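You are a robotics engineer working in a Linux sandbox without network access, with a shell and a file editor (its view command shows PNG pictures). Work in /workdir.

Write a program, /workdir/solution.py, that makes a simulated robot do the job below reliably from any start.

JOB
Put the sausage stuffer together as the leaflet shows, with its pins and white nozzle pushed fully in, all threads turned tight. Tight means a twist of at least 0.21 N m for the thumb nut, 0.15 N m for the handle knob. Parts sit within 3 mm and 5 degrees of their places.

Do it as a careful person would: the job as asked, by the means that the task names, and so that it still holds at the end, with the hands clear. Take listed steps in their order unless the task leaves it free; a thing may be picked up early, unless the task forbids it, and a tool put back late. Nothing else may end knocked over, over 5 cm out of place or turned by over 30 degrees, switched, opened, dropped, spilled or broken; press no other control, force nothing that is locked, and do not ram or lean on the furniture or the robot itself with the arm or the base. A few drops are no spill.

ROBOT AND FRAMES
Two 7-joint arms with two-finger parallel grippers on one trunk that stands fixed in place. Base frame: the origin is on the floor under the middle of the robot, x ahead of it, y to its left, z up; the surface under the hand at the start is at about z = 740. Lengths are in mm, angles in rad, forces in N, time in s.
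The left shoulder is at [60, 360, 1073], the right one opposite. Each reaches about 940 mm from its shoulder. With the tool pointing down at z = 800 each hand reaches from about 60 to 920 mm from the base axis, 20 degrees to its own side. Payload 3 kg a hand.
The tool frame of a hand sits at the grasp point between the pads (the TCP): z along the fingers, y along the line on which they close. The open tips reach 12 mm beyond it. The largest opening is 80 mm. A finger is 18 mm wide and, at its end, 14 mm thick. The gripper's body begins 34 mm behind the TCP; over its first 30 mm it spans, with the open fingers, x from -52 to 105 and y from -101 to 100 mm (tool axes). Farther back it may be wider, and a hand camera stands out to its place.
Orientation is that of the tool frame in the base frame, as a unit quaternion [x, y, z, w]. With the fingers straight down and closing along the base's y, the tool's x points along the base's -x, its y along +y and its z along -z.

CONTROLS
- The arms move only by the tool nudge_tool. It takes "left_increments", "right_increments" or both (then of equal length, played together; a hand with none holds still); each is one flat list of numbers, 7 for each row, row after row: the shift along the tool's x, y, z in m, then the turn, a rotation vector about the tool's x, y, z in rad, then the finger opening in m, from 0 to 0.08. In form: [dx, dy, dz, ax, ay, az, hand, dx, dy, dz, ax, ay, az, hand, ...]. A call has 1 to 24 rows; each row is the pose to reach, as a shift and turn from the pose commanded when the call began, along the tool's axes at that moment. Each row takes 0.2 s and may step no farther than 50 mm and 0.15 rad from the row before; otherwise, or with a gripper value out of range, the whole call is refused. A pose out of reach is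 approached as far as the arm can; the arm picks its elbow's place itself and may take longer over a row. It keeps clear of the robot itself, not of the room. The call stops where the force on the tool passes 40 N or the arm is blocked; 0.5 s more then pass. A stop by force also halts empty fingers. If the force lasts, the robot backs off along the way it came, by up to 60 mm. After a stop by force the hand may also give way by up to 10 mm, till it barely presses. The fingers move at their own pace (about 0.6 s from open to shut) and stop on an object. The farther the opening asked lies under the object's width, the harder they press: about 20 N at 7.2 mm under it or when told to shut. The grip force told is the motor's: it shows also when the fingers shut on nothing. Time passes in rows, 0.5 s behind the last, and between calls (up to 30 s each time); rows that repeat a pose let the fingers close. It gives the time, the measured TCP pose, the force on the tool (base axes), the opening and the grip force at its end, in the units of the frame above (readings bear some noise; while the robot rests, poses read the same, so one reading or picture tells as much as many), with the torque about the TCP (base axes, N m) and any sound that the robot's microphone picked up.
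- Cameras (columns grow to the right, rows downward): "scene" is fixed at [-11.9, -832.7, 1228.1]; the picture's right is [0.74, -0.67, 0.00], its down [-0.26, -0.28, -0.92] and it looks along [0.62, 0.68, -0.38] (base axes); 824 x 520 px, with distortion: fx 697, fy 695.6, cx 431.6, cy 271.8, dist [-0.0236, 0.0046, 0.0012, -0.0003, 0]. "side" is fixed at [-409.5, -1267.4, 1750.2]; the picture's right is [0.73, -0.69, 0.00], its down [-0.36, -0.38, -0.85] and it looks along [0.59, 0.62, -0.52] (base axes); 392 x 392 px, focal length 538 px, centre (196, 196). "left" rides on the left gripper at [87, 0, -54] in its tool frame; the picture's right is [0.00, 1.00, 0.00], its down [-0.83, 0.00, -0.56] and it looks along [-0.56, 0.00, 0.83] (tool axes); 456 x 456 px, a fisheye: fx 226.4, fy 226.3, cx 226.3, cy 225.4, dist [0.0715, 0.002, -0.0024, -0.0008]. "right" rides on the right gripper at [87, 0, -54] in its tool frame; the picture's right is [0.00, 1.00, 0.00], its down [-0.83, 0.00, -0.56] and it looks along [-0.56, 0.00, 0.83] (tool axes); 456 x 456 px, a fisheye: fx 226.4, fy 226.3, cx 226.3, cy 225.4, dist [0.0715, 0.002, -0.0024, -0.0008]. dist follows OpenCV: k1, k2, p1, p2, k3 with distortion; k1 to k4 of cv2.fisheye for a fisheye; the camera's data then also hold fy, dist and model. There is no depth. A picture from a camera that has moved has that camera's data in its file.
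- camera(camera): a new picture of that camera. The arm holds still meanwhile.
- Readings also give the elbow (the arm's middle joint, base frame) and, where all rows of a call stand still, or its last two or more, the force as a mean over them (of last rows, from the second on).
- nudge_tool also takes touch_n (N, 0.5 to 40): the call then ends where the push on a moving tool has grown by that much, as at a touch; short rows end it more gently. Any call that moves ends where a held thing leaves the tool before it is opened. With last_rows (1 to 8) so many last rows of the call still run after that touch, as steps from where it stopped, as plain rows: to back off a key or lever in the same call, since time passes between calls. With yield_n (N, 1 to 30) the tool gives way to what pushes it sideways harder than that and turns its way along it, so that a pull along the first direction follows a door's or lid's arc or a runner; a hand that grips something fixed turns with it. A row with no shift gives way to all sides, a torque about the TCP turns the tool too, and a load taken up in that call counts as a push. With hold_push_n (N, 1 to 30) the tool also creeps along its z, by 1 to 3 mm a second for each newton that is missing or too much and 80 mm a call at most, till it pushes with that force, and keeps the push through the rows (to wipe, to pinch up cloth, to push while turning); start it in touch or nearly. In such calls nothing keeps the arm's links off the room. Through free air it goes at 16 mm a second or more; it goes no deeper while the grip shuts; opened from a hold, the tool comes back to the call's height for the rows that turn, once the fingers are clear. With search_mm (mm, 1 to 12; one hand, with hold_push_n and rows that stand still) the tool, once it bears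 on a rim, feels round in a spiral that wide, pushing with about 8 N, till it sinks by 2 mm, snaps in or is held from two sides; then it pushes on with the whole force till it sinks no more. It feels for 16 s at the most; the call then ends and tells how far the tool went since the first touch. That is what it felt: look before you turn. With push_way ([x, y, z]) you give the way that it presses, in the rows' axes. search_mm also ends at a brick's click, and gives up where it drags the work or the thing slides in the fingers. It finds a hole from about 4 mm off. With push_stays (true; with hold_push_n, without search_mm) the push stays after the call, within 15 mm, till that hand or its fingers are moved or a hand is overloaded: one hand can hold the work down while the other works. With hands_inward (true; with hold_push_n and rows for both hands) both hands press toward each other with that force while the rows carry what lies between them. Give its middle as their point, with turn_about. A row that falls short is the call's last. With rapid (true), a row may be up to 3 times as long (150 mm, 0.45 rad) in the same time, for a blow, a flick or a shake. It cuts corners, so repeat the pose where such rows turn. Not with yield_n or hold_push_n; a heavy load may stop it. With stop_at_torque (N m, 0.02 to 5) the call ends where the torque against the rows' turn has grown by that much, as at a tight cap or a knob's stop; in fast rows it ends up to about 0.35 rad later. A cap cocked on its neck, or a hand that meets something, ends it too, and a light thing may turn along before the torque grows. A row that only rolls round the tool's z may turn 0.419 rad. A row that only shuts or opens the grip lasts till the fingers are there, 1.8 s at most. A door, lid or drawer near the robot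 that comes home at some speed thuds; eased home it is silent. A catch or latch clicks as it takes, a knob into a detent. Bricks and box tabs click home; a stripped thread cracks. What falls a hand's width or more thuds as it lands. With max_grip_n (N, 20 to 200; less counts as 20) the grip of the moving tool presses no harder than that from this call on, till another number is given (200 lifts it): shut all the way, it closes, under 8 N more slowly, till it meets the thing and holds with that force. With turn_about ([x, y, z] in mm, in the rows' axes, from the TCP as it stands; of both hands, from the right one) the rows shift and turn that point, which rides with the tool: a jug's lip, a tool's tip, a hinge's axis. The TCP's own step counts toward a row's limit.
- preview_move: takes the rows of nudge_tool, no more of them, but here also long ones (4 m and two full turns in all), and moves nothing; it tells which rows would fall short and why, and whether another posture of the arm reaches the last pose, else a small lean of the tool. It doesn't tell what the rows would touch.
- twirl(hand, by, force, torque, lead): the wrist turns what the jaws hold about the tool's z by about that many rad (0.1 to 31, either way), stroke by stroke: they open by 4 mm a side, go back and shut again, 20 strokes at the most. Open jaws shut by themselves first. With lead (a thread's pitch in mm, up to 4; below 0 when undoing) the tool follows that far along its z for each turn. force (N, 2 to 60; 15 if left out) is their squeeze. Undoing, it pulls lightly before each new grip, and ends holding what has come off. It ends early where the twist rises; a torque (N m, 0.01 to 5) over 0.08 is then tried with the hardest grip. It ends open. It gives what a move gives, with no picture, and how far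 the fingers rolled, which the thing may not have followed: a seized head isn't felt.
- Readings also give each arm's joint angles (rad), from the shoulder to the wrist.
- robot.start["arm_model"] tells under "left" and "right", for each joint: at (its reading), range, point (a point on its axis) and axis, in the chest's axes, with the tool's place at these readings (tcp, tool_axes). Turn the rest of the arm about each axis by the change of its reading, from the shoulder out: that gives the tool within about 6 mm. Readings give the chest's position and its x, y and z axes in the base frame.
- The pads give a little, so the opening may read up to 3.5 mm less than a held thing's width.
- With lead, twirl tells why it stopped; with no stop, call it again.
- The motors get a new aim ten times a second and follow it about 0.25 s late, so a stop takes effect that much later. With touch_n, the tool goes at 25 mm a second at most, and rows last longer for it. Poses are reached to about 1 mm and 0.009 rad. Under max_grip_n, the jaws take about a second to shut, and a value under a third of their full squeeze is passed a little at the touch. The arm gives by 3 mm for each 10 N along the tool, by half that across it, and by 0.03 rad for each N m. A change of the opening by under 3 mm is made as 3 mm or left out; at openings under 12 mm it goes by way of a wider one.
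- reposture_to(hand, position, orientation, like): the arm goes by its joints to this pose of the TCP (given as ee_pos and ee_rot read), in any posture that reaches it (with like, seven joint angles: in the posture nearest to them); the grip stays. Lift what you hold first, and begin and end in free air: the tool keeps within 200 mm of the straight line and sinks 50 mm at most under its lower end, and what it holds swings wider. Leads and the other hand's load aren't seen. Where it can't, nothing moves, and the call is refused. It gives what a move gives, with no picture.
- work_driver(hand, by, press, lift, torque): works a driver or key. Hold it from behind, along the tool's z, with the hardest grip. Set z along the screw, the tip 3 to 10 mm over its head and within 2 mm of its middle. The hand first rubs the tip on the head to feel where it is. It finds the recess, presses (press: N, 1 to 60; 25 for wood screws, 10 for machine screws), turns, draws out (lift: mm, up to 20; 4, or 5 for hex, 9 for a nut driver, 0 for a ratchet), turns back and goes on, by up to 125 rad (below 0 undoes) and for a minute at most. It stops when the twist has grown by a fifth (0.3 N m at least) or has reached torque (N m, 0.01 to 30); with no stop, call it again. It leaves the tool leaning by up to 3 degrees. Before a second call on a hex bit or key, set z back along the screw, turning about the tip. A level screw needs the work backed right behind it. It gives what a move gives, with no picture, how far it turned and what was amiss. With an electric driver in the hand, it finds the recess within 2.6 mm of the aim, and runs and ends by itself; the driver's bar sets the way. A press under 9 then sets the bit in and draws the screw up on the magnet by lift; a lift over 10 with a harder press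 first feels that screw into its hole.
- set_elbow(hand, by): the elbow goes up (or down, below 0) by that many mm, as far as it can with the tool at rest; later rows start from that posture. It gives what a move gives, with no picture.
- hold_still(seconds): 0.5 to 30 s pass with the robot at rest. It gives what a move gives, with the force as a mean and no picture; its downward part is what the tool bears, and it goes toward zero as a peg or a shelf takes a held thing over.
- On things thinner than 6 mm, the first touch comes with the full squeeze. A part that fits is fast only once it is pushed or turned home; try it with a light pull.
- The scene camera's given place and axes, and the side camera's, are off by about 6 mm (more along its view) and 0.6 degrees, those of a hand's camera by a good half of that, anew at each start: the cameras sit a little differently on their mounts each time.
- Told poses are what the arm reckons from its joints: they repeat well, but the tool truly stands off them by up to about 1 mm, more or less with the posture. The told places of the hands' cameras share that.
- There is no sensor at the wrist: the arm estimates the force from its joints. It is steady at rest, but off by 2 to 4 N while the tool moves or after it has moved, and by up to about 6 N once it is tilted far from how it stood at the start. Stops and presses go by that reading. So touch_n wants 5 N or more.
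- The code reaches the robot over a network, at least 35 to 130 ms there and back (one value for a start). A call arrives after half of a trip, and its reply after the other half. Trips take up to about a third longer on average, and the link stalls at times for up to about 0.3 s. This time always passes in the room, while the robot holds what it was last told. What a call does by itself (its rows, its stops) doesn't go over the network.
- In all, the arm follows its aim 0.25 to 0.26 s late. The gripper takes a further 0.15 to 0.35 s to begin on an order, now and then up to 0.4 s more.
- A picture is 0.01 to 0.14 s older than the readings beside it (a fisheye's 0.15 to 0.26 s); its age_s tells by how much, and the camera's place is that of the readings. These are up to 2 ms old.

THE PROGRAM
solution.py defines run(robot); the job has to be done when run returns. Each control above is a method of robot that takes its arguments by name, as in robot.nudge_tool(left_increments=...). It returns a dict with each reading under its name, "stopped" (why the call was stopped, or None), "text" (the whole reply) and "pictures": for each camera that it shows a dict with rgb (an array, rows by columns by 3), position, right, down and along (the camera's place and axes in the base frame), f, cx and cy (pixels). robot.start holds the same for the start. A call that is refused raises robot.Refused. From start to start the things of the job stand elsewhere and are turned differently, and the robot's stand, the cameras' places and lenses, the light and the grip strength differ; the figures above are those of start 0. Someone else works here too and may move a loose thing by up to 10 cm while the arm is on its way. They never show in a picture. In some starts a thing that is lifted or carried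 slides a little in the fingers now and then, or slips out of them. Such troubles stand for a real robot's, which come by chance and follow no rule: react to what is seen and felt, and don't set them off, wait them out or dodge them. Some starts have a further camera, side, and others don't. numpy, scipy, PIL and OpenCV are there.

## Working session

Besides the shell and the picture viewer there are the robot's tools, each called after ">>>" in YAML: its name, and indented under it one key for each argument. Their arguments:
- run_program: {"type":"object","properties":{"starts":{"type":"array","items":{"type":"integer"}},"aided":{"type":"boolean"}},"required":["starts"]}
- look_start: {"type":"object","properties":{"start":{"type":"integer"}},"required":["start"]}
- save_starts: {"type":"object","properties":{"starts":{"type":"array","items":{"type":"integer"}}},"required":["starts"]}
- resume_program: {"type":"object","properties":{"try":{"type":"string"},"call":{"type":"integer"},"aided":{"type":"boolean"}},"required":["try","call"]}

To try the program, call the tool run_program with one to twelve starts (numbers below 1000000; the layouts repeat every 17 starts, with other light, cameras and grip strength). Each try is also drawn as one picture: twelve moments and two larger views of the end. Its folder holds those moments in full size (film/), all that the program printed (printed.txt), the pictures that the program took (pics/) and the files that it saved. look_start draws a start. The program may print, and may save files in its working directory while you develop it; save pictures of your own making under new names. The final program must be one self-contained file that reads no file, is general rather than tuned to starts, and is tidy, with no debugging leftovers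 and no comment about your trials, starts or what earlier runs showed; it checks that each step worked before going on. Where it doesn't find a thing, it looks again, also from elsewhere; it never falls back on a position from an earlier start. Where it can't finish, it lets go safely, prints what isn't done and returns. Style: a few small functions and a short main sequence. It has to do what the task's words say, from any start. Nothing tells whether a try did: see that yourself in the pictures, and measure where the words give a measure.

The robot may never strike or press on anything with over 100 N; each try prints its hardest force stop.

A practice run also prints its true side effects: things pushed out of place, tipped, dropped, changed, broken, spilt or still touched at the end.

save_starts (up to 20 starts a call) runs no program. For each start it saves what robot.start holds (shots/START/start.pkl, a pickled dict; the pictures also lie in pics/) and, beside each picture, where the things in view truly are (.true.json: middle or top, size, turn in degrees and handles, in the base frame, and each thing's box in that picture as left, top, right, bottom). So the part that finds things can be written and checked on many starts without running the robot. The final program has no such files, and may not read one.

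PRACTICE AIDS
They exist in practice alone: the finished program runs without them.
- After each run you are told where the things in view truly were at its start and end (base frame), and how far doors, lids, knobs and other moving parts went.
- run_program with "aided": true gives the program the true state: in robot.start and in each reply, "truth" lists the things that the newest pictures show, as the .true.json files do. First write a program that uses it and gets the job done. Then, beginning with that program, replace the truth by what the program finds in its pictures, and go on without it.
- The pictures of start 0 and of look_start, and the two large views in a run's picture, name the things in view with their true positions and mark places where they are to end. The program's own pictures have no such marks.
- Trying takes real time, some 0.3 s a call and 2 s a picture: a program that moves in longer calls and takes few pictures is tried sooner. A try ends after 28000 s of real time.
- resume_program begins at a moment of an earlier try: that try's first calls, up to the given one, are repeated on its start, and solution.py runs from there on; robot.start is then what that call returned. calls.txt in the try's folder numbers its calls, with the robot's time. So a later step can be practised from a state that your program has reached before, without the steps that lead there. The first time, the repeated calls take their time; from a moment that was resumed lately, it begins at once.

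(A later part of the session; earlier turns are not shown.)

```bash
cd /workdir && cat src/g_survey.py
```

```text
# ---------------------------------------------------------------- keeping track of the things

LOOKOUTS = {"right": [(520, -500), (520, -190), (760, -190), (740, -480)], "left": [(520, 310), (520, 50), (740, 60), (760, 310)]}
# From where the table is looked at, round by round, and how clearly a thing then has to show.
OUTLOOKS = [(pose(), 0.66), (pose((-80, -80, 0), 50), 0.62), (pose((40, -100, 0), -50), 0.56)]
# How far off things may be: the base from near by, a part in its socket, a part that was just let go, and parts in the hand.
NEAR, PLAY, LET_GO = (4, 4, 0.7, 0.08, 0.08, 2), (1, 1, 0, 0, 0, 1), (1.5, 1.5, 3, 1, 1, 2)
HELD = {None: (2, 0.7, 2, 0.5, 2, 0.3), "barrel": (3, 0.7, 2, 1, 2, 5), **dict.fromkeys(("pin", "nut", "knob"), (1, 0.5, 1, 0.1, 0.2, 0.1))}


def shows(views, thing, things, least=0.45):
    """Whether the thing is to be seen where it is thought to be. A column that stands only mirrors its surroundings."""
    share, count = agreement(views, thing, things)
    colour = 0.4 if thing.kind == "column" and thing.on else colouring(views, thing, things)[0]
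    return count > 15 and share + 0.3 * min(colour, 0.6) > least


def tour(bench, outlook):
    """Pictures from high above the whole table."""
    views = []
    for arm in bench.arms:
        bench.turn_to(arm, 80)
        for spot in LOOKOUTS[arm.side]:
            arm.move(arm.within_reach(pose((*spot, TABLE + 335)) @ outlook @ tool_pose((0, 0, 0), 0, -10)), step=40)
            views.append(bench.look(arm))
        if arm.wood is None:
            arm.wood = table_tint(views[-4:])
            find_pads(views[-4:])
            fit(views[-4:], {}, [], (4, 2.5, 1.5), [arm])
    return views


def search(bench, thing, views, lost, least):
    """Looks all over the table for a lost thing in its usual rest."""
    known, before = [t for t in bench.things if not any(t.rides(other) for other in lost if other is not thing)], (thing.place, thing.on)
    find(thing, views, known)
    turn_right(views, thing, known)
    if thing is bench.base:
        fit(views, {thing: FLAT}, known, (4, 2.5, 1.5, 1.2), bench.arms)
    if shows(views, thing, known, least):
        return True
    thing.place, thing.on = before
    return False


def inspect(bench, part):
    """Close pictures of a part from three sides, as flat as there is room for."""
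    middle, others = apply(part.pose, part.model.middle), [t for t in bench.things if t is not part]
    arm = min(bench.arms, key=lambda arm: norm(arm.shoulder - middle))
    bench.turn_to(arm, 80)

    for yaw in heading(middle - arm.shoulder) - 45 * arm.sign + np.array([-105, 0, 105]):
        poses = [arm.within_reach(pose(middle, yaw + turn) @ tool_pose((-15 - part.model.radius, 0, height), 0, tilt))
                 for height in range(int(25 + part.model.radius), 400, 25) for tilt in (20, 0) for turn in (0, 25, -25)]
        poses = [T for T in poses if arm.strain(T) < 0.9 and bench.room(arm, T, 80) > 25]
        if poses:
            yield bench.look_from(arm, min(poses, key=lambda T: len(hiders(others, apply(T, CAMERA), [middle + 5 * UP]))))


def examine(bench, part):
    """Finds out from close by how a part lies that may have fallen. Tells whether it was made out."""
    views, before = list(inspect(bench, part)), part.pose
    if not views:
        return False
    fit(views, {part: FLAT}, bench.things, CLOSING_IN)
    if shows(views, part, bench.things, 0.78):
        return True
    fitted, is_likely = part.pose, shows(views, part, bench.things, 0.55)
    if match(part, views, bench.things) > 0.4 or agreement(views, part, bench.things)[0] > 0.5:
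        return True
    part.put(fitted if is_likely else before)
    return is_likely


def is_on_its_seat(bench, part):
    """Finds out from close by whether a part that was let go on the base is there after all."""
    seat, views = next(seat for seat in SEATS if seat.kind == part.kind), list(inspect(bench, part))
    part.place = part.ideal
    fit(views, {bench.base: NEAR}, [t for t in bench.things if t is not part], CLOSING_IN[1:])
    try_places(part, [part.ideal @ pose(UP * left) for left in range(int(seat.short + seat.slack))], views, bench.things)
    fit(views, {part: LET_GO}, bench.things, CLOSING_IN[2:])
    return shows(views, part, bench.things, 0.5)


def recover(bench, part, views, tried):
    """Examines the next two places where the views show the colours of a part that may lie anyhow."""
    before, most = (part.place, part.on), len(tried) + 2
    for guess in fallen_guesses(part, views, bench.things, np.maximum(TABLE_AREA, [(bench.edge or 370) - 25, -np.inf])):
        if len(tried) < most and all(norm((guess - other)[:2, 3]) > 50 + part.model.radius for other in tried):
            tried.append(guess)
            part.put(guess)
            if examine(bench, part):
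                return True
    part.place, part.on = before
    return False


def survey(bench):
    """Finds out where everything is, and looks again from elsewhere while something is missing."""
    views, lost, tried = [], [t for t in bench.things if t.on is None or t in bench.doubtful], collections.defaultdict(list)
    for outlook, least in OUTLOOKS:
        views += tour(bench, outlook)
        for thing in lost:
            fit(views, {thing: PLAY if thing.on else FLAT}, bench.things)
        lost = [t for t in lost if not shows(views, t, bench.things, least - (0.1 if t.on else 0))]
        for thing in list(lost):
            if thing.on is bench.base and is_on_its_seat(bench, thing) or search(bench, thing, views, lost, least):
                lost.remove(thing)
        for part in [t for t in lost if t.kind in GRIPS and (set(lost) <= bench.doubtful or outlook is OUTLOOKS[-1][0])]:
            if recover(bench, part, views, tried[part]):
                lost.remove(part)
        if not lost:
            break
    else:
        raise Trouble("cannot find the " + ", ".join(t.kind for t in lost))
    flat = [t for t in bench.things if t.on is None and not tried[t]]
    for thing in flat:
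        turn_right(views, thing, bench.things)
    fit(views, {t: FLAT for t in flat if t.kind != "leaflet"}, bench.things, (2, 1.5, 1.2), bench.arms)
    for part in bench.doubtful.intersection(flat):
        examine(bench, part)
    bench.doubtful.update(t for t in tried if tried[t])
    bench.edge = bench.edge or min(apply(t.pose, t.model.cloud)[:, 0].min() for t in bench.things)


def check_neighbours(bench, view):
    for thing in bench.things:
        if thing.on is None and thing.kind in GRIPS and norm((thing.pose - view.tool)[:2, 3]) < 200:
            colour, in_sight = colouring([view], thing, bench.things)
            if in_sight > 0.8 and colour < 0.08 and agreement([view], thing, bench.things, 3)[0] < 0.5:
                raise Trouble("the %s is no longer where it was" % thing.kind)


def turn_right(views, thing, things):
    """Tells the front of a thing from its back, by where its steel end shows."""
    if thing.on is None and thing.kind in LOOKALIKES:
        body, turns = copy.copy(thing), LOOKALIKES[thing.kind]
        body.model = Model(*(shape for shape in thing.model.shapes if shape.paint != "steel"))
        cover = [body if t is thing else t for t in things]
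        ends = [apply(thing.pose @ T, thing.model.painting("steel")[0]) for T in turns]
        ratings = [np.mean([(view.likeness(end, "steel") - 0.25) * view.sees(end, cover) for view in views]) for end in ends]
        thing.place = thing.place @ turns[np.argmax([ratings[0] + 0.02, *ratings[1:]])]
        fit(views, {thing: FLAT}, things, CLOSING_IN[1:])


def locate(bench, view, thing, from_above):
    """Takes a closer measure of a thing that stands on the table or on the holder."""
    fit([view], {thing.on or thing: FLAT}, bench.things, CLOSING_IN)
    if thing.on:
        fit([view], {thing: PLAY}, bench.things, (2, 1.5, 1.2))
    if from_above:
        turn_right([view], thing, bench.things)
    if not shows([view], thing, bench.things):
        raise Trouble("the %s is no longer where it was" % thing.kind)
    check_neighbours(bench, view)


def locate_held(bench, view, part):
    """Finds out how the part sits in the fingers, where it may have slid or swung."""
    def fitted(place):
        part.place = place
        fit([view], {part: HELD.get(part.kind, HELD[None])}, bench.things, CLOSING_IN[1:])
        return agreement([view], part, bench.things)[0]

    share = fitted(part.gripped)
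    drops = [pose(-view.tool[2, :3] * [depth, 0, depth]) for depth in range(-3, 30)]
    swings = [pose((x, 0, z), pitch=turn) for x, z, turn in itertools.product(range(-9, 10, 3), range(-3, 19, 3), range(-24, 25, 4))]
    for slides, within, margin in ((drops, 1.5, 0.06), (swings if share < 0.5 else [], 3, 0.15)):
        before = part.place
        try_places(part, [before] + [T @ before for T in slides], [view], bench.things, within)
        if part.place is not before and fitted(part.place) > share + margin:
            share, part.gripped = agreement([view], part, bench.things)[0], part.place
        else:
            part.place = before
    if part.on.width < 5 and not shows([view], part, bench.things):
        raise Trouble("the %s is not in the hand" % part.kind)


def locate_stuffer(bench, view, hosts, reaches=CLOSING_IN, least=0.62):
    """Takes a closer measure of the base and of some parts on it, as far as the view shows them well."""
    base, before = bench.base, {t: t.place for t in hosts}
    things = [t for t in bench.things if t.kind != "white nozzle" or t.on is not base or t in hosts]
    frame = [base] + [t for t in bench.all("column") if t.on is base]
    in_sight = sum(agreement([view], t, things)[1] for t in frame) > 120
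    base.place = pose((*base.place[:2, 3], TABLE), heading(base.place[:, 0])) if in_sight else base.place
    fit([view], {base: NEAR, **hosts} if in_sight else hosts, things, reaches)
    for host in hosts:
        if agreement([view], host, things)[0] < least:
            host.place = before[host]
    shares, counts = np.array([agreement([view], t, things) for t in frame]).T
    if in_sight and shares @ counts < 0.3 * counts.sum():
        raise Trouble("the base is no longer where it was")


def misplacement(bench, view, part):
    """How far a part on the base is seen to be off its ideal place, along its own axes."""
    bench.doubtful.add(part)
    locate_stuffer(bench, view, {})
    locate_stuffer(bench, view, {part: LET_GO}, CLOSING_IN[1:], 0)
    if not shows([view], part, bench.things):
        raise Trouble("the %s is not in its place" % part.kind)
    off = untwist(inv(part.ideal) @ part.place)
    part.place = part.ideal @ twist(off * [1, 1, 1, 0, 0, 1])
    return off[:3]
```

```bash
cd /workdir && cat src/h_work.py src/i_main.py
```

```text
# ---------------------------------------------------------------- handling the parts

TWIST_DOUBT = 0.18  # N m by which the reading of a twist may be too high
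PECKS = [(0, 0), (0, 0), *(pose(yaw=yaw)[:2, 0] * radius for radius in (0.9, 1.8) for yaw in (0, 180, 90, 270, 45, 225, 135, 315))]


def take(bench, hold, part):
    """Picks a part up. Returns False if the closer look calls for another plan."""
    arm, grip = hold.arm, hold.grip
    bench.turn_to(arm, grip.opening)
    bench.doubtful.add(part)
    part.put(hold.place, part.on)
    goal = hold.tool
    for from_above in (True, False):
        locate(bench, bench.look_from_above(arm, goal, 150) if from_above else bench.look_from(arm, lifting(goal)[-1]), part, from_above)
        goal = part.pose @ grip.tool
        if min(bench.room(arm, T, grip.opening, [part]) for T in lifting(goal)) < 0 or arm.strain(goal) > 1.03:
            return False
    arm.move(shifted(goal, 30 * UP))
    if arm.feel(goal, UP, 8) > 3:
        raise Trouble("the fingers came down on something at the " + part.kind)
    arm.jaws(0)
    if abs(arm.width - grip.width) > 4:
        raise Trouble("the fingers missed the " + part.kind)
    part.gripped = pose((inv(arm.pose) @ goal)[:3, 3] * [1, 0, 1]) @ inv(grip.tool)
    part.place, part.on = part.gripped, arm
    arm.move(shifted(arm.pose, 50 * UP), step=12)
    return True


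def put_down(bench, hold, part, lay_as_usual):
    arm, lean = hold.arm, inv(hold.place @ hold.grip.tool) @ hold.tool

    def hovering(height):
        return shifted(hold.place, height * UP) @ inv(part.place) @ lean

    view = bench.look_from(arm, hovering(50))
    locate_held(bench, view, part)
    check_neighbours(bench, view)
    arm.move(hovering(20))
    if arm.feel(hovering(-2), UP, 6) > 12:
        raise Trouble("the %s came down on something" % part.kind)
    part.put(hold.place)
    arm.jaws(hold.grip.opening)
    arm.move(shifted(arm.pose, 50 * UP))
    if lay_as_usual:
        bench.doubtful.discard(part)
    elif not examine(bench, part):
        raise Trouble("the %s is no longer where it was" % part.kind)


def host_of(bench, seat):
    hosts = [t for t in bench.all(seat.host) if t.on is bench.base]
    return {t: PLAY for t in sorted(hosts, key=lambda t: norm((t.place - seat.place)[:2, 3]))[:1]}


def seat_frame(bench, seat):
    """The base's pose, corrected by how far the seat's host is off."""
    offs = [untwist(host.place @ inv(host.ideal)) * [1, 1, 0, 0, 0, 1] for host in host_of(bench, seat)]
    return bench.base.pose @ twist(sum(offs, np.zeros(6)))


def tool_for(bench, part, seat, left, aside=(0, 0)):
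    """The pose of the hand that leaves the part so far from home."""
    return seat_frame(bench, seat) @ part.ideal @ pose((*aside, left)) @ inv(part.place)


def measure(bench, view, part, seat, reaches=CLOSING_IN[2:]):
    locate_held(bench, view, part)
    locate_stuffer(bench, view, host_of(bench, seat), reaches)


def line_up(bench, part, seat):
    """Brings the part before its seat, with looks that show both. What goes over the rod hides it, unless held aside."""
    arm = part.on
    measure(bench, bench.look_from_above(arm, tool_for(bench, part, seat, seat.stroke + 12), 60), part, seat, CLOSING_IN)
    if seat.host == "plunger":
        sides = [tool_for(bench, part, seat, seat.stroke + 20) @ pose((0, y, 0)) for y in (-55, 55)]
        measure(bench, bench.look_from(arm, min(sides, key=lambda T: discomfort(bench, arm, [T], 0))), part, seat, CLOSING_IN)
    for left in (12, 5):
        home = tool_for(bench, part, seat, seat.short)
        if bench.room(arm, home, 0, [part]) < -2 or arm.strain(home) > 1.05:
            raise Trouble("the %s has slid too far in the fingers" % part.kind)
        measure(bench, bench.look_from(arm, tool_for(bench, part, seat, seat.stroke + left)), part, seat)


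def push_in(bench, part, seat):
    """Slides the part into its seat. Where it sticks: another look, and tries round about."""
    arm, left, way = part.on, seat.stroke + 2, (bench.base.pose @ seat.place)[:3, 2]
    for count, aside in enumerate(PECKS):
        arm.settle(tool_for(bench, part, seat, left + 3, aside), 0.25)
        left = seat.short - 3 + arm.feel(tool_for(bench, part, seat, seat.short - 3, aside), way)
        if left > seat.short + seat.slack and count % 2 == 0:
            measure(bench, bench.look(arm), part, seat)
            left = (inv(bench.base.pose @ part.ideal) @ part.pose)[2, 3]
        if left <= seat.short + seat.slack:
            return True
        arm.move(shifted(arm.pose, 3 * way))
    return False


def install(bench, hold, part, seat):
    arm, part.ideal, way = hold.arm, inv(bench.base.pose) @ hold.place, hold.place[:3, 2]
    line_up(bench, part, seat)
    legs = [seat._replace(short=33), seat._replace(host=None, stroke=28)] if seat.kind == "bar" else [seat]
    if not all(push_in(bench, part, leg) for leg in legs):
        arm.move(tool_for(bench, part, seat, seat.stroke + 10), step=10)
        raise Trouble("the %s does not go in" % part.kind)
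    place = inv(bench.base.pose) @ part.pose
    if seat.torque:
        arm.move(arm.pose @ pose(UP * PITCH / 6, 60))
    part.place, part.on = part.ideal @ pose((inv(part.ideal) @ place)[:3, 3]), bench.base
    arm.jaws(hold.grip.opening)
    arm.move(shifted(arm.pose, 35 * way if seat.kind == "pin" else 45 * UP))
    if misplacement(bench, bench.look(arm), part)[2] > seat.short + seat.slack + 1:
        raise Trouble("the %s is not in its place" % part.kind)


def push_home(bench, seat):
    """Grips a pin or the nozzle again and pushes it in, till it is seen to go no farther."""
    part, hold = bench.seated(seat), push_hold(bench, seat)
    if not hold:
        raise bench.stuck("no hand gets at the " + seat.kind)
    arm, planned, before = hold.arm, inv(bench.base.pose) @ hold.tool, np.inf
    bench.turn_to(arm, hold.grip.opening)
    for rise in (0, 0, 0, 1, -1, 2, 0):
        way = (bench.base.pose @ seat.place)[:3, 2]
        misplacement(bench, bench.look_from(arm, shifted(bench.base.pose @ planned, 10 * way + 40 * UP)), part)
        left = (inv(seat_frame(bench, seat) @ part.ideal) @ part.pose)[2, 3]
        if before - 1 < left < 4:
            return
        before, left = left, max(left, 0)
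        goal = shifted(seat_frame(bench, seat) @ planned, left * way)
        arm.move(shifted(goal, 25 * UP))
        if arm.feel(goal, UP, 8) > 3:
            raise Trouble("the fingers came down on something at the " + part.kind)
        arm.jaws(0)
        part.place = part.ideal @ pose(UP * max(arm.feel(shifted(goal, rise * UP - (left + 5) * way), way, 10) - 6, 0))
        arm.jaws(hold.grip.opening)
        arm.move(shifted(arm.pose, 25 * UP))
    raise Trouble("the %s does not go home" % seat.kind)


def holds_twist(arm, start, sweep, torque):
    """Grips again where the twirl stopped and turns on in small steps. Tells whether the twist came up to the torque,
    or the part stayed behind and forced the jaws apart, twice."""
    angle = (heading((inv(start) @ arm.pose)[:, 0]) + 10) % 45 - 10
    arm.move(start @ pose(yaw=angle))
    arm.jaws(0)
    snug, proofs = arm.width, 0
    for angle in np.arange(angle + 5, sweep + 12, 5):
        arm.move(start @ pose(yaw=angle))
        snug, proofs = min(snug, arm.width), proofs + (arm.twist > torque or arm.width > snug + 0.5)
        if proofs == 2:
            break
    arm.jaws(40)
    return proofs == 2


def tighten(bench, seat):
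    """Screws a nut or the knob down, stroke by stroke, and proves that it is tight."""
    part, plan = bench.seated(seat), strokes(bench, seat)
    if not plan:
        raise bench.stuck("no hand gets at the " + seat.kind)
    arm, planned = plan.arm, inv(bench.base.pose)
    bench.turn_to(arm, 44)
    view = bench.look_from(arm, shifted(plan.tool, 45 * UP))
    locate_stuffer(bench, view, host_of(bench, seat))
    start = seat_frame(bench, seat) @ planned @ plan.tool
    if plan.steady:
        steady(bench, view, plan.steady[0], seat_frame(bench, seat), planned @ plan.steady[1])
        bench.travel(arm, shifted(start, 45 * UP))
    arm.feel(start, UP, 8)
    idle = []
    for _ in range(int(14 * 360 / plan.sweep)):
        idle.append(arm.twist)
        reply = arm.read(bench.robot.twirl(hand=arm.side, by=np.radians(plan.sweep), force=60, torque=seat.torque, lead=PITCH))
        arm.opening = 40
        if "twist" in (reply["stopped"] or "") and holds_twist(arm, start, plan.sweep, np.mean(idle) + seat.torque + TWIST_DOUBT):
            break
        arm.move(start)
    else:
        raise Trouble("the %s does not get tight" % seat.kind)
    arm.move(shifted(arm.pose, 45 * UP))
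    if plan.steady:
        plan.steady[0].jaws(44)
        plan.steady[0].move(plan.steady[0].pose @ pose(-45 * UP))
    part.place = part.ideal
    if misplacement(bench, bench.look(arm), part)[2] > 3:
        raise Trouble("the %s is tight before it is down" % seat.kind)
    if plan.steady:
        let_go(bench)


def steady(bench, view, arm, frame, tool):
    """Takes hold of the handle and sets it along the bar, so that the plunger does not turn with the knob."""
    handle, = bench.all("handle")
    before = handle.place
    try_places(handle, [before @ pose(yaw=yaw) for yaw in range(-90, 90, 3)], [view], bench.things, 2)
    poses = [frame @ pose(yaw=yaw) @ tool for yaw in np.linspace(heading((inv(before) @ handle.place)[:, 0]), 0, 5)]
    bench.turn_to(arm, 44)
    bench.travel(arm, poses[0] @ pose(-45 * UP))
    if arm.feel(poses[0], -poses[0][:3, 2], 8) > 4:
        raise Trouble("the fingers did not get round the handle")
    arm.jaws(0)
    arm.move(*poses[1:])
    handle.place = before


def shove(bench, move):
    """Drags a thing over the table, before the closed fingers or between them."""
    arm, thing, planned, way = move.arm, move.thing, inv(move.thing.pose), unit(move.shift)
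    bench.turn_to(arm, 50)
    locate(bench, bench.look_from_above(arm, move.tool, 150), thing, True)
    goal = shifted(move.tool, (thing.pose @ planned @ move.tool - move.tool)[:3, 3] * [1, 1, 0])
    arm.jaws(move.opening)
    bench.travel(arm, shifted(goal, 50 * UP))
    if arm.feel(goal, UP, 8) > 4:
        raise Trouble("the fingers came down on something at the " + thing.kind)
    arm.jaws(0)
    arm.follow(*(shifted(goal, 3 * UP + reach * way) for reach in (20, norm(move.shift) + move.slack)), step=5)
    thing.put(shifted(thing.pose, max((arm.pose - goal)[:3, 3] @ way - move.slack, 0) * way))
    arm.jaws(move.opening)
    arm.move(shifted(arm.pose, -5 * way))
    arm.move(shifted(arm.pose, 50 * UP))
    survey(bench)


def set_aside(bench, part):
    """Puts a held part down on the table, or at worst on whatever is under it."""
    arm = part.on
    held = Hold(0, arm, Grip(inv(part.place), arm.width), None, None)
    move = transfer(bench, part, [arm.pose[:3, 3]], held) or transfer(bench, part, [], held)
    if move:
        return put_down(bench, move.put, part, False)
    arm.feel(shifted(arm.pose, (TABLE - arm.pose[2, 3]) * UP), UP)
    part.put(part.pose)


def let_go(bench):
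    """Puts down what a hand still holds, and parks the arms."""
    for arm in bench.arms:
        for part in bench.load(arm):
            arm.jaws(0)
            if arm.width > 5 or shows([bench.look(arm)], part, bench.things):
                set_aside(bench, part)
            else:
                part.put(shifted(part.pose, -1000 * UP))
        if arm.opening == 0 and arm.width > 2:
            arm.jaws(min(arm.width + 15, 80))
        if arm.pose[1, 3] > SHELF[0] - 100 and arm.pose[2, 3] > TABLE + 200:
            arm.move(tool_pose((550, 300, arm.pose[2, 3])))
        if arm.pose[2, 3] < TABLE + 300:
            arm.follow(arm.pose @ pose(-40 * UP), step=20)
    for arm in sorted(bench.arms, key=lambda arm: -arm.pose[2, 3]):
        bench.park(arm)


# ---------------------------------------------------------------- the job

def carry_out(work, bench, plan, *arguments):
    """Where the work fails, later plans keep away from this one's pose if they can."""
    plan.arm.mishaps.append(plan.tool)
    result = work(bench, plan, *arguments)
    plan.arm.mishaps.pop()
    return result


def fill(bench, seat):
    """Does one step of the leaflet, with whatever has to be moved for it first."""
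    for _ in range(12):
        if bench.seated(seat):
            break
        move = next_move(bench, seat)
        if isinstance(move, Drag):
            carry_out(shove, bench, move)
        elif carry_out(take, bench, move.pick, move.part):
            if move.seat:
                carry_out(install, bench, move.put, move.part, seat)
            else:
                carry_out(put_down, bench, move.put, move.part, rest_of(move.part.kind, move.pick.place) == 0)
    else:
        raise Trouble("no way to bring the %s to its place" % seat.kind)
    if seat.short > 5:
        (tighten if seat.torque else push_home)(bench, seat)
    bench.seated(seat).done = True
    bench.doubtful.discard(bench.seated(seat))


def assemble(bench):
    let_go(bench)
    survey(bench)
    for seat in bench.undone():
        fill(bench, seat)
    push_home(bench, next(seat for seat in SEATS if seat.kind == "white nozzle"))
    let_go(bench)


def attempt(work, *arguments):
    try:
        work(*arguments)
        return True
    except Exception as trouble:
        print("Setback:", trouble)
        return False


def run(robot):
    bench = Bench(robot)
    if any(attempt(assemble, bench) for _ in range(16)):
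        print("The stuffer is put together.")
    else:
        attempt(let_go, bench)
        print("Not done:", ", ".join(seat.kind for seat in bench.undone()) or "the last check of the white nozzle")
```

```bash
cd /workdir && cat src/c_vision.py
```

```text
# ---------------------------------------------------------------- pictures

# Mean and spread of log red / green, log green / blue and log brightness, against the wood of the table.
PAINTS = {
    "red": ((0.8, -0.13, -0.9), (0.3, 0.1, 0.6)), "green": ((-0.72, 0.12, -0.75), (0.25, 0.13, 0.6)),
    "blue": ((-0.6, -0.68, -0.55), (0.25, 0.2, 0.6)), "orange": ((0.45, 0.58, -0.45), (0.14, 0.3, 0.6)),
    "yellow": ((0.1, 0.88, -0.5), (0.1, 0.33, 0.6)), "brown": ((0.14, 0.01, -0.62), (0.055, 0.07, 0.35)),
    "white": ((-0.125, -0.2, 0.2), (0.05, 0.07, 0.4)), "black": ((-0.125, -0.215, -1.35), (0.08, 0.1, 0.6)),
    "paper": ((-0.1, -0.18, 0.1), (0.06, 0.07, 0.5)), "steel": ((-0.1, -0.17, -0.3), (0.06, 0.09, 0.9)),
    "metal": ((-0.1, -0.17, -0.3), (0.06, 0.09, 0.9)), "wood": ((0.085, 0.13, -0.2), (0.04, 0.06, 0.3)),
    "dark": ((-0.03, -0.08, -1.9), (0.16, 0.18, 0.55)), "table": ((0, 0, -0.15), (0.035, 0.05, 0.4)),
}


class View:
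    """A picture of a hand's camera, taken at rest."""

    def __init__(self, arm, picture):
        self.arm, self.tool, self.opening, self.lens = arm, arm.pose, arm.width, picture
        self.hand = Model(*gripper_shapes(arm.width))
        self.rgb = picture["rgb"].astype(np.float32)
        axes = np.array([picture[k] for k in ("right", "down", "along")]).T
        self.told = twist([*picture["position"], *Rotation.from_matrix(axes).as_rotvec()])

    @property
    def frame(self):
        return self.told @ twist(self.arm.mount)

    def raw_tint(self):
        return np.log(cv2.GaussianBlur(self.rgb, (0, 0), 0.7) + 6) @ np.float32([[1, 0, 1 / 3], [-1, 1, 1 / 3], [0, -1, 1 / 3]])

    def tint(self):
        tint = self.raw_tint() - self.arm.wood
        is_wood = (np.abs(tint) < (0.03, 0.04, 0.5)).all(2)
        return tint - np.float32([0, 0, np.median(np.r_[tint[is_wood, 2], np.zeros(3000)])])

    def silhouette(self, model, T, size, corner=0.0, zoom=1.0):
        mask, pixels = np.zeros((size, size), np.float32), zoom * (self.project(apply(T, model.cloud)) - corner)
        for corners in np.split((8 * pixels.clip(-size, 2 * size)).astype(np.int32), model.splits):
            cv2.fillConvexPoly(mask, cv2.convexHull(corners), 1, shift=3)
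        return mask

    def unexplained(self, things):
        """1 for the pixels that show neither the hand nor one of these things."""
        size = self.rgb.shape[0]
        mask = cv2.circle(np.zeros((size, size), np.float32), (size // 2, size // 2), int(0.56 * size), 1, -1)
        for model, T in [(self.hand, self.tool), *((t.model, t.pose) for t in things)]:
            mask *= 1 - self.silhouette(model, T, size)
        return cv2.erode(mask, np.ones((3, 3)))

    def project(self, points):
        frame = self.frame
        q = (points - frame[:3, 3]) @ frame[:3, :3]
        r = np.hypot(q[..., 0], q[..., 1]) + 1e-9
        angle = np.arctan2(r, q[..., 2])
        bent = angle * np.polyval([*self.lens["dist"][::-1], 1], angle ** 2) / r
        return q[..., :2] * bent[..., None] * [self.lens["f"], self.lens["fy"]] + [self.lens["cx"], self.lens["cy"]]

    def likeness(self, points, paint):
        return likeness(sample(self.tint, self.project(points)[None]), paint)[0]

    def sees(self, points, things):
        eye, size = self.frame[:3, 3], self.rgb.shape[0]
        px = self.project(points) - size / 2
        free = (np.abs(px).max(1) < 0.48 * size) & (np.hypot(*px.T) < 0.55 * size)
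        rays = unit(points - eye)
        for T, model in [(self.tool, self.hand), *((t.pose, t.model) for t in things)]:
            middle = apply(T, model.middle) - eye
            near = free & (middle @ middle - (rays @ middle) ** 2 < (model.radius + 5) ** 2)
            if near.any():
                free[near] = ~model.hides(apply(inv(T), eye), apply(inv(T), points[near]))
        return free

    def edges(self, points, tangents, reach):
        """The strongest edge within reach pixels of each point: its place, its normal and its contrast."""
        px = self.project(points)
        along = unit(self.project(points + 0.1 * tangents) - px)
        normal = along[:, ::-1] * [1, -1]
        s = np.arange(-np.ceil(reach) - 1, np.ceil(reach) + 1.1, 0.5)
        line = px[:, None] + s[:, None] * normal[:, None]
        profile = sum(sample(self.rgb, line + k * along[:, None], cv2.INTER_CUBIC) for k in (-1, 0, 1)) / 3
        contrast = norm(profile[:, 3:-1] - profile[:, 1:-3], axis=2)
        light = np.maximum(profile, 0) ** 2.2
        slope = norm(light[:, 2:] - light[:, :-2], axis=2)
        a, b, c = slope[:, :-2], slope[:, 1:-1], slope[:, 2:]
        contrast *= (b >= a) & (b >= c)
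        best = np.argmax(contrast * np.exp(-(s[2:-2] / reach) ** 2), 1)
        a, b, c, contrast = (v[np.arange(len(px)), best] for v in (a, b, c, contrast))
        offset = s[2:-2][best] + 0.25 * np.clip((c - a) / np.maximum(2 * b - a - c, 1e-6), -1, 1)
        return px + offset[:, None] * normal, normal, contrast

    def pad_edges(self):
        """The borders of the black finger pads: points and tangents."""
        lines = [((8.4, 9.6, -4), (0, 0, 11.5)), ((-6.5, 9.1, -6.3), (13, 0, 0)), ((8.4, 3, 9.2), (0, 4, 0)), ((-9, 2, -6.3), (0, 4, 0))]
        marks = np.array([[np.add(start, (0, self.opening / 2, 0)) + k * np.array(along), along]
                          for start, along in lines for k in np.linspace(0, 1, 8)])
        marks = np.vstack([marks, marks * [1, -1, 1]])
        return apply(self.tool, marks[:, 0]), unit(marks[:, 1]) @ self.tool[:3, :3].T

    def hits(self, points, tangents, within):
        """For each point, from 0 to 1, whether an edge runs right under it."""
        found, _, contrast = self.edges(points, tangents, 2.8 * within)
        return np.clip(contrast / 10, 0, 1) * np.exp(-(norm(found - self.project(points), axis=1) / within) ** 2)


def hiders(things, eye, points):
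    return [t for t in things if t.model.hides(apply(inv(t.pose), eye), apply(inv(t.pose), points)).any()]


def likeness(tint, paint):
    """How near a tint comes to the paint, from 0 to 1."""
    mean, spread = np.float32(PAINTS[paint])
    return np.exp(-0.5 * (((tint - mean) / spread) ** 2).sum(-1))


def sample(image, pixels, how=cv2.INTER_LINEAR):
    return cv2.remap(image, pixels.astype(np.float32), None, how)


FLAT = (6, 6, 0, 0, 0, 4)
CLOSING_IN = (8, 5, 3, 2, 1.5, 1.2)


def visible_outline(view, thing, things):
    """The edge points of a thing that the view shows, in the thing's frame, about two pixels apart."""
    T = thing.pose
    eye = apply(inv(T), view.frame[:3, 3])
    points, tangents = thing.model.outline(eye, max(round(norm(eye - thing.model.middle) / 55) / 2, 1))
    placed = apply(T, points)
    keep = view.sees(placed, things) & (placed[:, 2] > TABLE + 2.5)
    return points[keep], tangents[keep] @ T[:3, :3].T


def jogged(T, v):
    """A pose shifted, and turned on the spot, along the room's axes."""
    return pose(T[:3, 3]) @ twist(v) @ shifted(T, -T[:3, 3])


def fit(views, loose, things, reaches=(4, 3, 2, 1.5, 1.2), mounts=()):
    """Moves things, and camera mounts, till the model's edges lie on the pictures' edges.

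    loose gives for each thing how far it may be off: three shifts and three turns, along the tool's axes if it
    is held, along its own if it sits on something, else along the room's."""
    if not loose and not mounts:
        return
    starts = [(thing, thing.place) for thing in loose]
    spread = np.concatenate([np.r_[s[:3], np.radians(s[3:])] for s in loose.values()] + [[3, 3, 3, 0.006, 0.006, 0.006]] * len(mounts))
    x = np.concatenate([np.zeros(6 * len(loose))] + [arm.mount for arm in mounts])
    free = np.flatnonzero(spread)

    def adopt(values):
        values = values.reshape(-1, 6)
        for (thing, start), v in zip(starts, values):
            thing.place = twist(v) @ start if isinstance(thing.on, Arm) else start @ twist(v) if thing.on else jogged(start, v)
        for arm, v in zip(mounts, values[len(starts):]):
            arm.mount = v.copy()

    def misses(values):
        adopt(values)
        return np.concatenate([((view.project(apply(thing.pose, points)) - found) * normal).sum(1)
                               for view, thing, points, found, normal, _ in marks])

    for reach in reaches:
        marks = [(view, Thing(None, pose()), view.pad_edges()[0], *view.edges(*view.pad_edges(), reach))
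                 for view in views if view.arm in mounts]
        for view, thing in itertools.product(views, things):
            if any(thing.rides(other) for other in loose):
                points, tangents = visible_outline(view, thing, things)
                if len(points):
                    marks.append((view, thing, points, *view.edges(apply(thing.pose, points), tangents, reach)))
        if not marks:
            return
        strength = np.clip(np.concatenate([m[-1] for m in marks]) / 12, 0, 1) ** 2
        miss = misses(x)
        J = np.stack([(misses(x + 1e-4 * spread * (np.arange(len(x)) == i)) - miss) / 1e-4 for i in free], 1)
        step = np.zeros(len(free))
        for _ in range(8):
            weight = strength / (1 + ((miss + J @ step) / (0.35 * reach)) ** 2) ** 2
            step = -np.linalg.solve(J.T @ (J * weight[:, None]) + np.eye(len(free)), J.T @ (weight * miss) + x[free] / spread[free])
        x[free] += step * spread[free]
        adopt(x)


def agreement(views, thing, things, within=0.9):
    """The share of the thing's outline that has an edge right under it, and how many points that rests on."""
    hit, length, count = 0, 1e-9, 0
    for view in views:
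        points, tangents = visible_outline(view, thing, things)
        if len(points):
            points = apply(thing.pose, points)
            lengths = norm(view.project(points + tangents) - view.project(points), axis=1)
            lengths *= norm(apply(thing.pose, thing.model.middle) - view.frame[:3, 3])
            hit, length, count = hit + view.hits(points, tangents, within) @ lengths, length + lengths.sum(), count + len(points)
    return hit / length, count


# ---------------------------------------------------------------- finding things

CELL, LEVEL = 4.0, 8.0
LEDGES = (0, 16, 32, 56, 128, 176)  # heights at which a part may come to lie
TABLE_AREA = np.array([[280, -720], [1120, 480]])


def finer(grid):
    return cv2.resize(grid, None, fx=3, fy=3)


class Colours:
    """How well the paints suit the space over an area of the table, level by level, in all views together."""

    def __init__(self, views, known, area):
        coarse = np.stack(np.meshgrid(*(np.arange(*ends, 3 * CELL) for ends in area.T), indexing="ij"), -1)
        masks = [view.unexplained(known) for view in views]

        @functools.cache
        def images(paint):
            return [np.dstack([likeness(view.tint, paint) * mask, mask]) for view, mask in zip(views, masks)]

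        @functools.cache
        def layer(paint, level):
            points = np.dstack([coarse, np.full(coarse.shape[:2], TABLE + (level + 0.5) * LEVEL)])
            total = sum(sample(image, finer(view.project(points))) for view, image in zip(views, images(paint)))
            return np.pad(total[..., 0] / np.maximum(total[..., 1], 1), 80)

        self.grid, self.layer = finer(coarse), layer

    def mean(self, paint, points):
        """The mean over these points, for every shift of them over the area."""
        cells, (n, m) = np.c_[np.round(points[:, :2] / CELL) + 80, (points[:, 2] - TABLE) // LEVEL].astype(int), self.grid.shape[:2]
        cells = cells[cells[:, 2] >= 0]
        return sum(self.layer(paint, level)[i:i + n, j:j + m] for i, j, level in cells) / max(len(cells), 1)

    def peaks(self, probes, T):
        """The best places for these probes, turned as in T, with their scores."""
        score = np.mean([self.mean(paint, apply(T, inside)) - self.mean(paint, apply(T, around)) for paint, inside, around in probes], 0)
        cells = np.argwhere((score == cv2.dilate(score, np.ones((9, 9)))) & (score > 0.5 * score.max()))
        return [(score[i, j], shifted(T, [*self.grid[i, j], 0])) for i, j in cells]


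def guesses(thing, colours, rest, painted):
    """Poses at which the colours suit a thing in this rest, judged by some paints of it and its riders."""
    probes = [t.model.probes(rest @ inv(thing.pose) @ t.pose, paint) for t, paint in painted]
    turns = turnings(thing.kind, rest, int(np.clip(700 / thing.model.radius, 3, 10)))
    return [(score, T @ rest) for turned in turns for score, T in colours.peaks(probes, turned @ inv(rest))]


def colouring(views, thing, things, layer=0):
    """How well a paint of the thing shows where it is thought to be, and the share of it that the best view has in sight."""
    paint = thing.model.paints[layer]
    inside = apply(thing.pose, thing.model.painting(paint)[0])
    others = [t for t in things if t is not thing and t is not thing.on]
    seen = [view.likeness(inside, paint)[view.sees(inside, others)] for view in views]
    return np.concatenate([*seen, [0]]).mean(), max(map(len, seen)) / len(inside)


def evidence(views, group, things, within=1.0):
    """How strongly the pictures' edges speak for these things being where they are thought to be."""
    share, count = np.array([agreement(views, t, things, within) for t in group]).T
    return (share - 0.2) @ count / (count.sum() + 200) ** 0.5


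def try_places(thing, places, views, things, within=1.0):
    """Leaves the thing at the one of these places that suits the pictures best."""
    def rating(place):
        thing.place = place
        return evidence(views, [thing], things, within) * (0.5 + colouring(views, thing, things, -1)[0])

    thing.place = max(places, key=rating)


def find(thing, views, things):
    """Searches the table for a thing that rests in its usual way, and leaves it at the best place."""
    group = [thing] + [t for t in things if t is not thing and t.rides(thing) and t.kind != "column"]
    others = [t for t in things if not t.rides(thing)]
    reaches = np.geomspace(max(6, thing.model.radius / 25), 1.5, 5)

    def rated(guess, reaches=()):
        thing.put(guess[1])
        nearest = sorted(views, key=lambda view: norm(view.frame[:2, 3] - guess[1][:2, 3]))[:4]
        fit(nearest, {thing: FLAT}, things, reaches)
        return guess[0], thing.pose, guess[0] * evidence(nearest, group, things, 1 if len(reaches) else 2)

    best = guesses(thing, Colours(views, others, TABLE_AREA), rests(thing.kind)[0], [(t, t.model.paints[0]) for t in group])
    best = [guess for guess in sorted(best, key=lambda guess: -guess[0])[:200] if gap_to(others, thing.model, guess[1], 0) > -4]
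    best = sorted((rated(guess) for guess in best[:50] if guess[0] > 0.7 * best[0][0]), key=lambda guess: -guess[2])
    thing.put(max((rated(guess, reaches) for guess in best[:8]), key=lambda guess: guess[2], default=(0, thing.pose))[1])
    fit(views, {thing: FLAT}, things, (2, 1.5))


def lookalikes(part, things):
    """The other things that have a colour like one of the part's."""
    return [t for t in things if t is not part and any(
        a == "paper" or likeness(np.float32(PAINTS[a][0]), b) > 0.1 for a in t.model.paints for b in part.model.paints)]


def fallen_guesses(part, views, things, area):
    """Poses in any rest, on the table or on other things, at which the colours suit the part; the likeliest first."""
    colours, others = Colours(views, lookalikes(part, things), area), [t for t in things if t is not part]
    ways = [shifted(rest, height * UP) for rest in rests(part.kind) for height in LEDGES]
    found = (guess for way in ways for guess in guesses(part, colours, way, [(part, paint) for paint in part.model.paints]))
    for _, T in sorted(found, key=lambda guess: -guess[0] / np.hypot(300, norm((guess[1] - part.pose)[:2, 3])))[:2000]:
        if -10 < gap_to(others, part.model, T, 12) < (np.inf if clearance(part.model, T) < 1 else 12):
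            yield T


class Cutout:
    """The stretch of a view round a part: from -1 to 1, whether a pixel has the part's colours; 0 where that says nothing."""
    SIZE, PLAY = 150, 5

    def __init__(self, view, part, things):
        eye, middle, cloud = view.frame[:3, 3], apply(part.pose, part.model.middle), apply(part.pose, part.model.cloud)
        half = view.lens["f"] * np.arctan((1.2 * part.model.radius + 12) / norm(middle - eye))
        self.view, self.model, self.frame = view, part.model, (self.SIZE, view.project(middle) - half, self.SIZE / 2 / half)
        pixels = np.dstack(np.indices([self.SIZE + 2 * self.PLAY] * 2)[::-1] - self.PLAY) / self.frame[2] + self.frame[1]
        in_front = hiders([t for t in things if t is not part], eye, cloud + 8 * UP)
        tint = sample(view.tint, pixels)
        own = np.max([likeness(tint, paint) for paint in part.model.paints], 0)
        self.mask = sample(view.unexplained(lookalikes(part, things) + in_front), pixels)
        self.image = np.tanh(np.log((own + 1e-9) / (likeness(tint, "table") + 0.1))) * self.mask
        self.toll = ((np.indices([2 * self.PLAY + 1] * 2) - self.PLAY) ** 2).sum(0) / (25 * self.frame[2]) ** 2

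    def cover(self, T):
        """How much of the colours the part's silhouette takes in, given a little play, and how much it might."""
        shadow = self.view.silhouette(self.model, T, *self.frame)
        area = (shadow * self.mask[self.PLAY:-self.PLAY, self.PLAY:-self.PLAY]).sum()
        return (cv2.matchTemplate(self.image, shadow, cv2.TM_CCORR) - area * self.toll).max(), area


def climb(rating, T, middle, axes):
    """Shifts a pose, and turns it about a middle, in ever smaller steps while its rating grows."""
    best, scale = rating(T), 1
    for _ in range(80):
        steps = [sign * scale * (4 if axis < 3 else 0.15) * np.eye(6)[axis] for axis in axes for sign in (-1, 1)]
        score, P = max(((rating(P), P) for P in (jogged(T @ pose(middle), v) @ pose(-middle) for v in steps)), key=lambda pair: pair[0])
        best, T, scale = (score, P, scale) if score > best else (best, T, scale / 2)
        if scale < 0.05:
            break
    return best, T


def match(part, views, things):
    """Leaves a fallen part as its silhouette and its edges suit close views best. Returns how well its colours fill it."""
    model, others, middle = part.model, [t for t in things if t is not part], apply(part.pose, part.model.middle)[:2]
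    poses = list(itertools.islice(fallen_guesses(part, views, things, np.array([middle - 50, middle + 50])), 400)) or [part.pose]
    part.put(poses[0])
    cutouts = [Cutout(view, part, things) for view in views]

    def cover(T):
        return sum(cutout.cover(T)[0] for cutout in cutouts)

    def rated(T, axes, loose):
        score, T = climb(cover, T, model.middle, axes)
        part.put(T)
        fit(views, {part: loose}, things, CLOSING_IN[2:])
        return score * (1 + 0.3 * agreement(views, part, things, 1.5)[0]), part.pose

    ways = collections.defaultdict(list)
    for T in sorted(poses, key=cover, reverse=True):
        ways[round(T[2, 2], 2), clearance(model, T) < 1].append(T)
    found = [rated(T, (0, 1, 5), FLAT) for (_, on_table), best in ways.items() for T in best[:3 * on_table]]
    for T in [T for best in ways.values() for T in best[:2] if gap_to(others, model, T, 12) < 12]:
        score, T = rated(T, range(6), (3, 3, 3, 3, 3, 3))
        found += [(score / 1.05, T)] * bool(clearance(model, T) > -3 and -6 < gap_to(others, model, T, 5) < 5)
    part.put(max(found, key=lambda pair: pair[0], default=(0, poses[0]))[1])
    covered, area = np.sum([cutout.cover(part.pose) for cutout in cutouts], 0)
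    return covered / (area + 300)


def table_tint(views):
    points = np.array(list(itertools.product(range(500, 900, 10), range(-550, 350, 10), [TABLE])))
    return np.median(np.vstack([sample(view.raw_tint(), view.project(points[view.sees(points, [])])[None])[0] for view in views]), 0)


def find_pads(views):
    """Sets the mount of these views' camera roughly, by where the black finger pads stand out."""
    view, brightness = views[0], np.mean([view.raw_tint()[..., 2] for view in views], 0)

    def contrast(shift):
        view.arm.mount = np.r_[shift, 0.0, 0.0, 0.0]
        borders = view.project(view.pad_edges()[0]).reshape(2, -1, 2)
        out = 3 * unit(borders - borders.mean(1, keepdims=True))
        return (sample(brightness, borders + out) - sample(brightness, borders - out)).mean() - (norm(shift) / 40) ** 2

    contrast(max(itertools.product(np.arange(-12, 13, 1.2), np.arange(-12, 13, 1.2), range(-18, 19, 3)), key=contrast))
```

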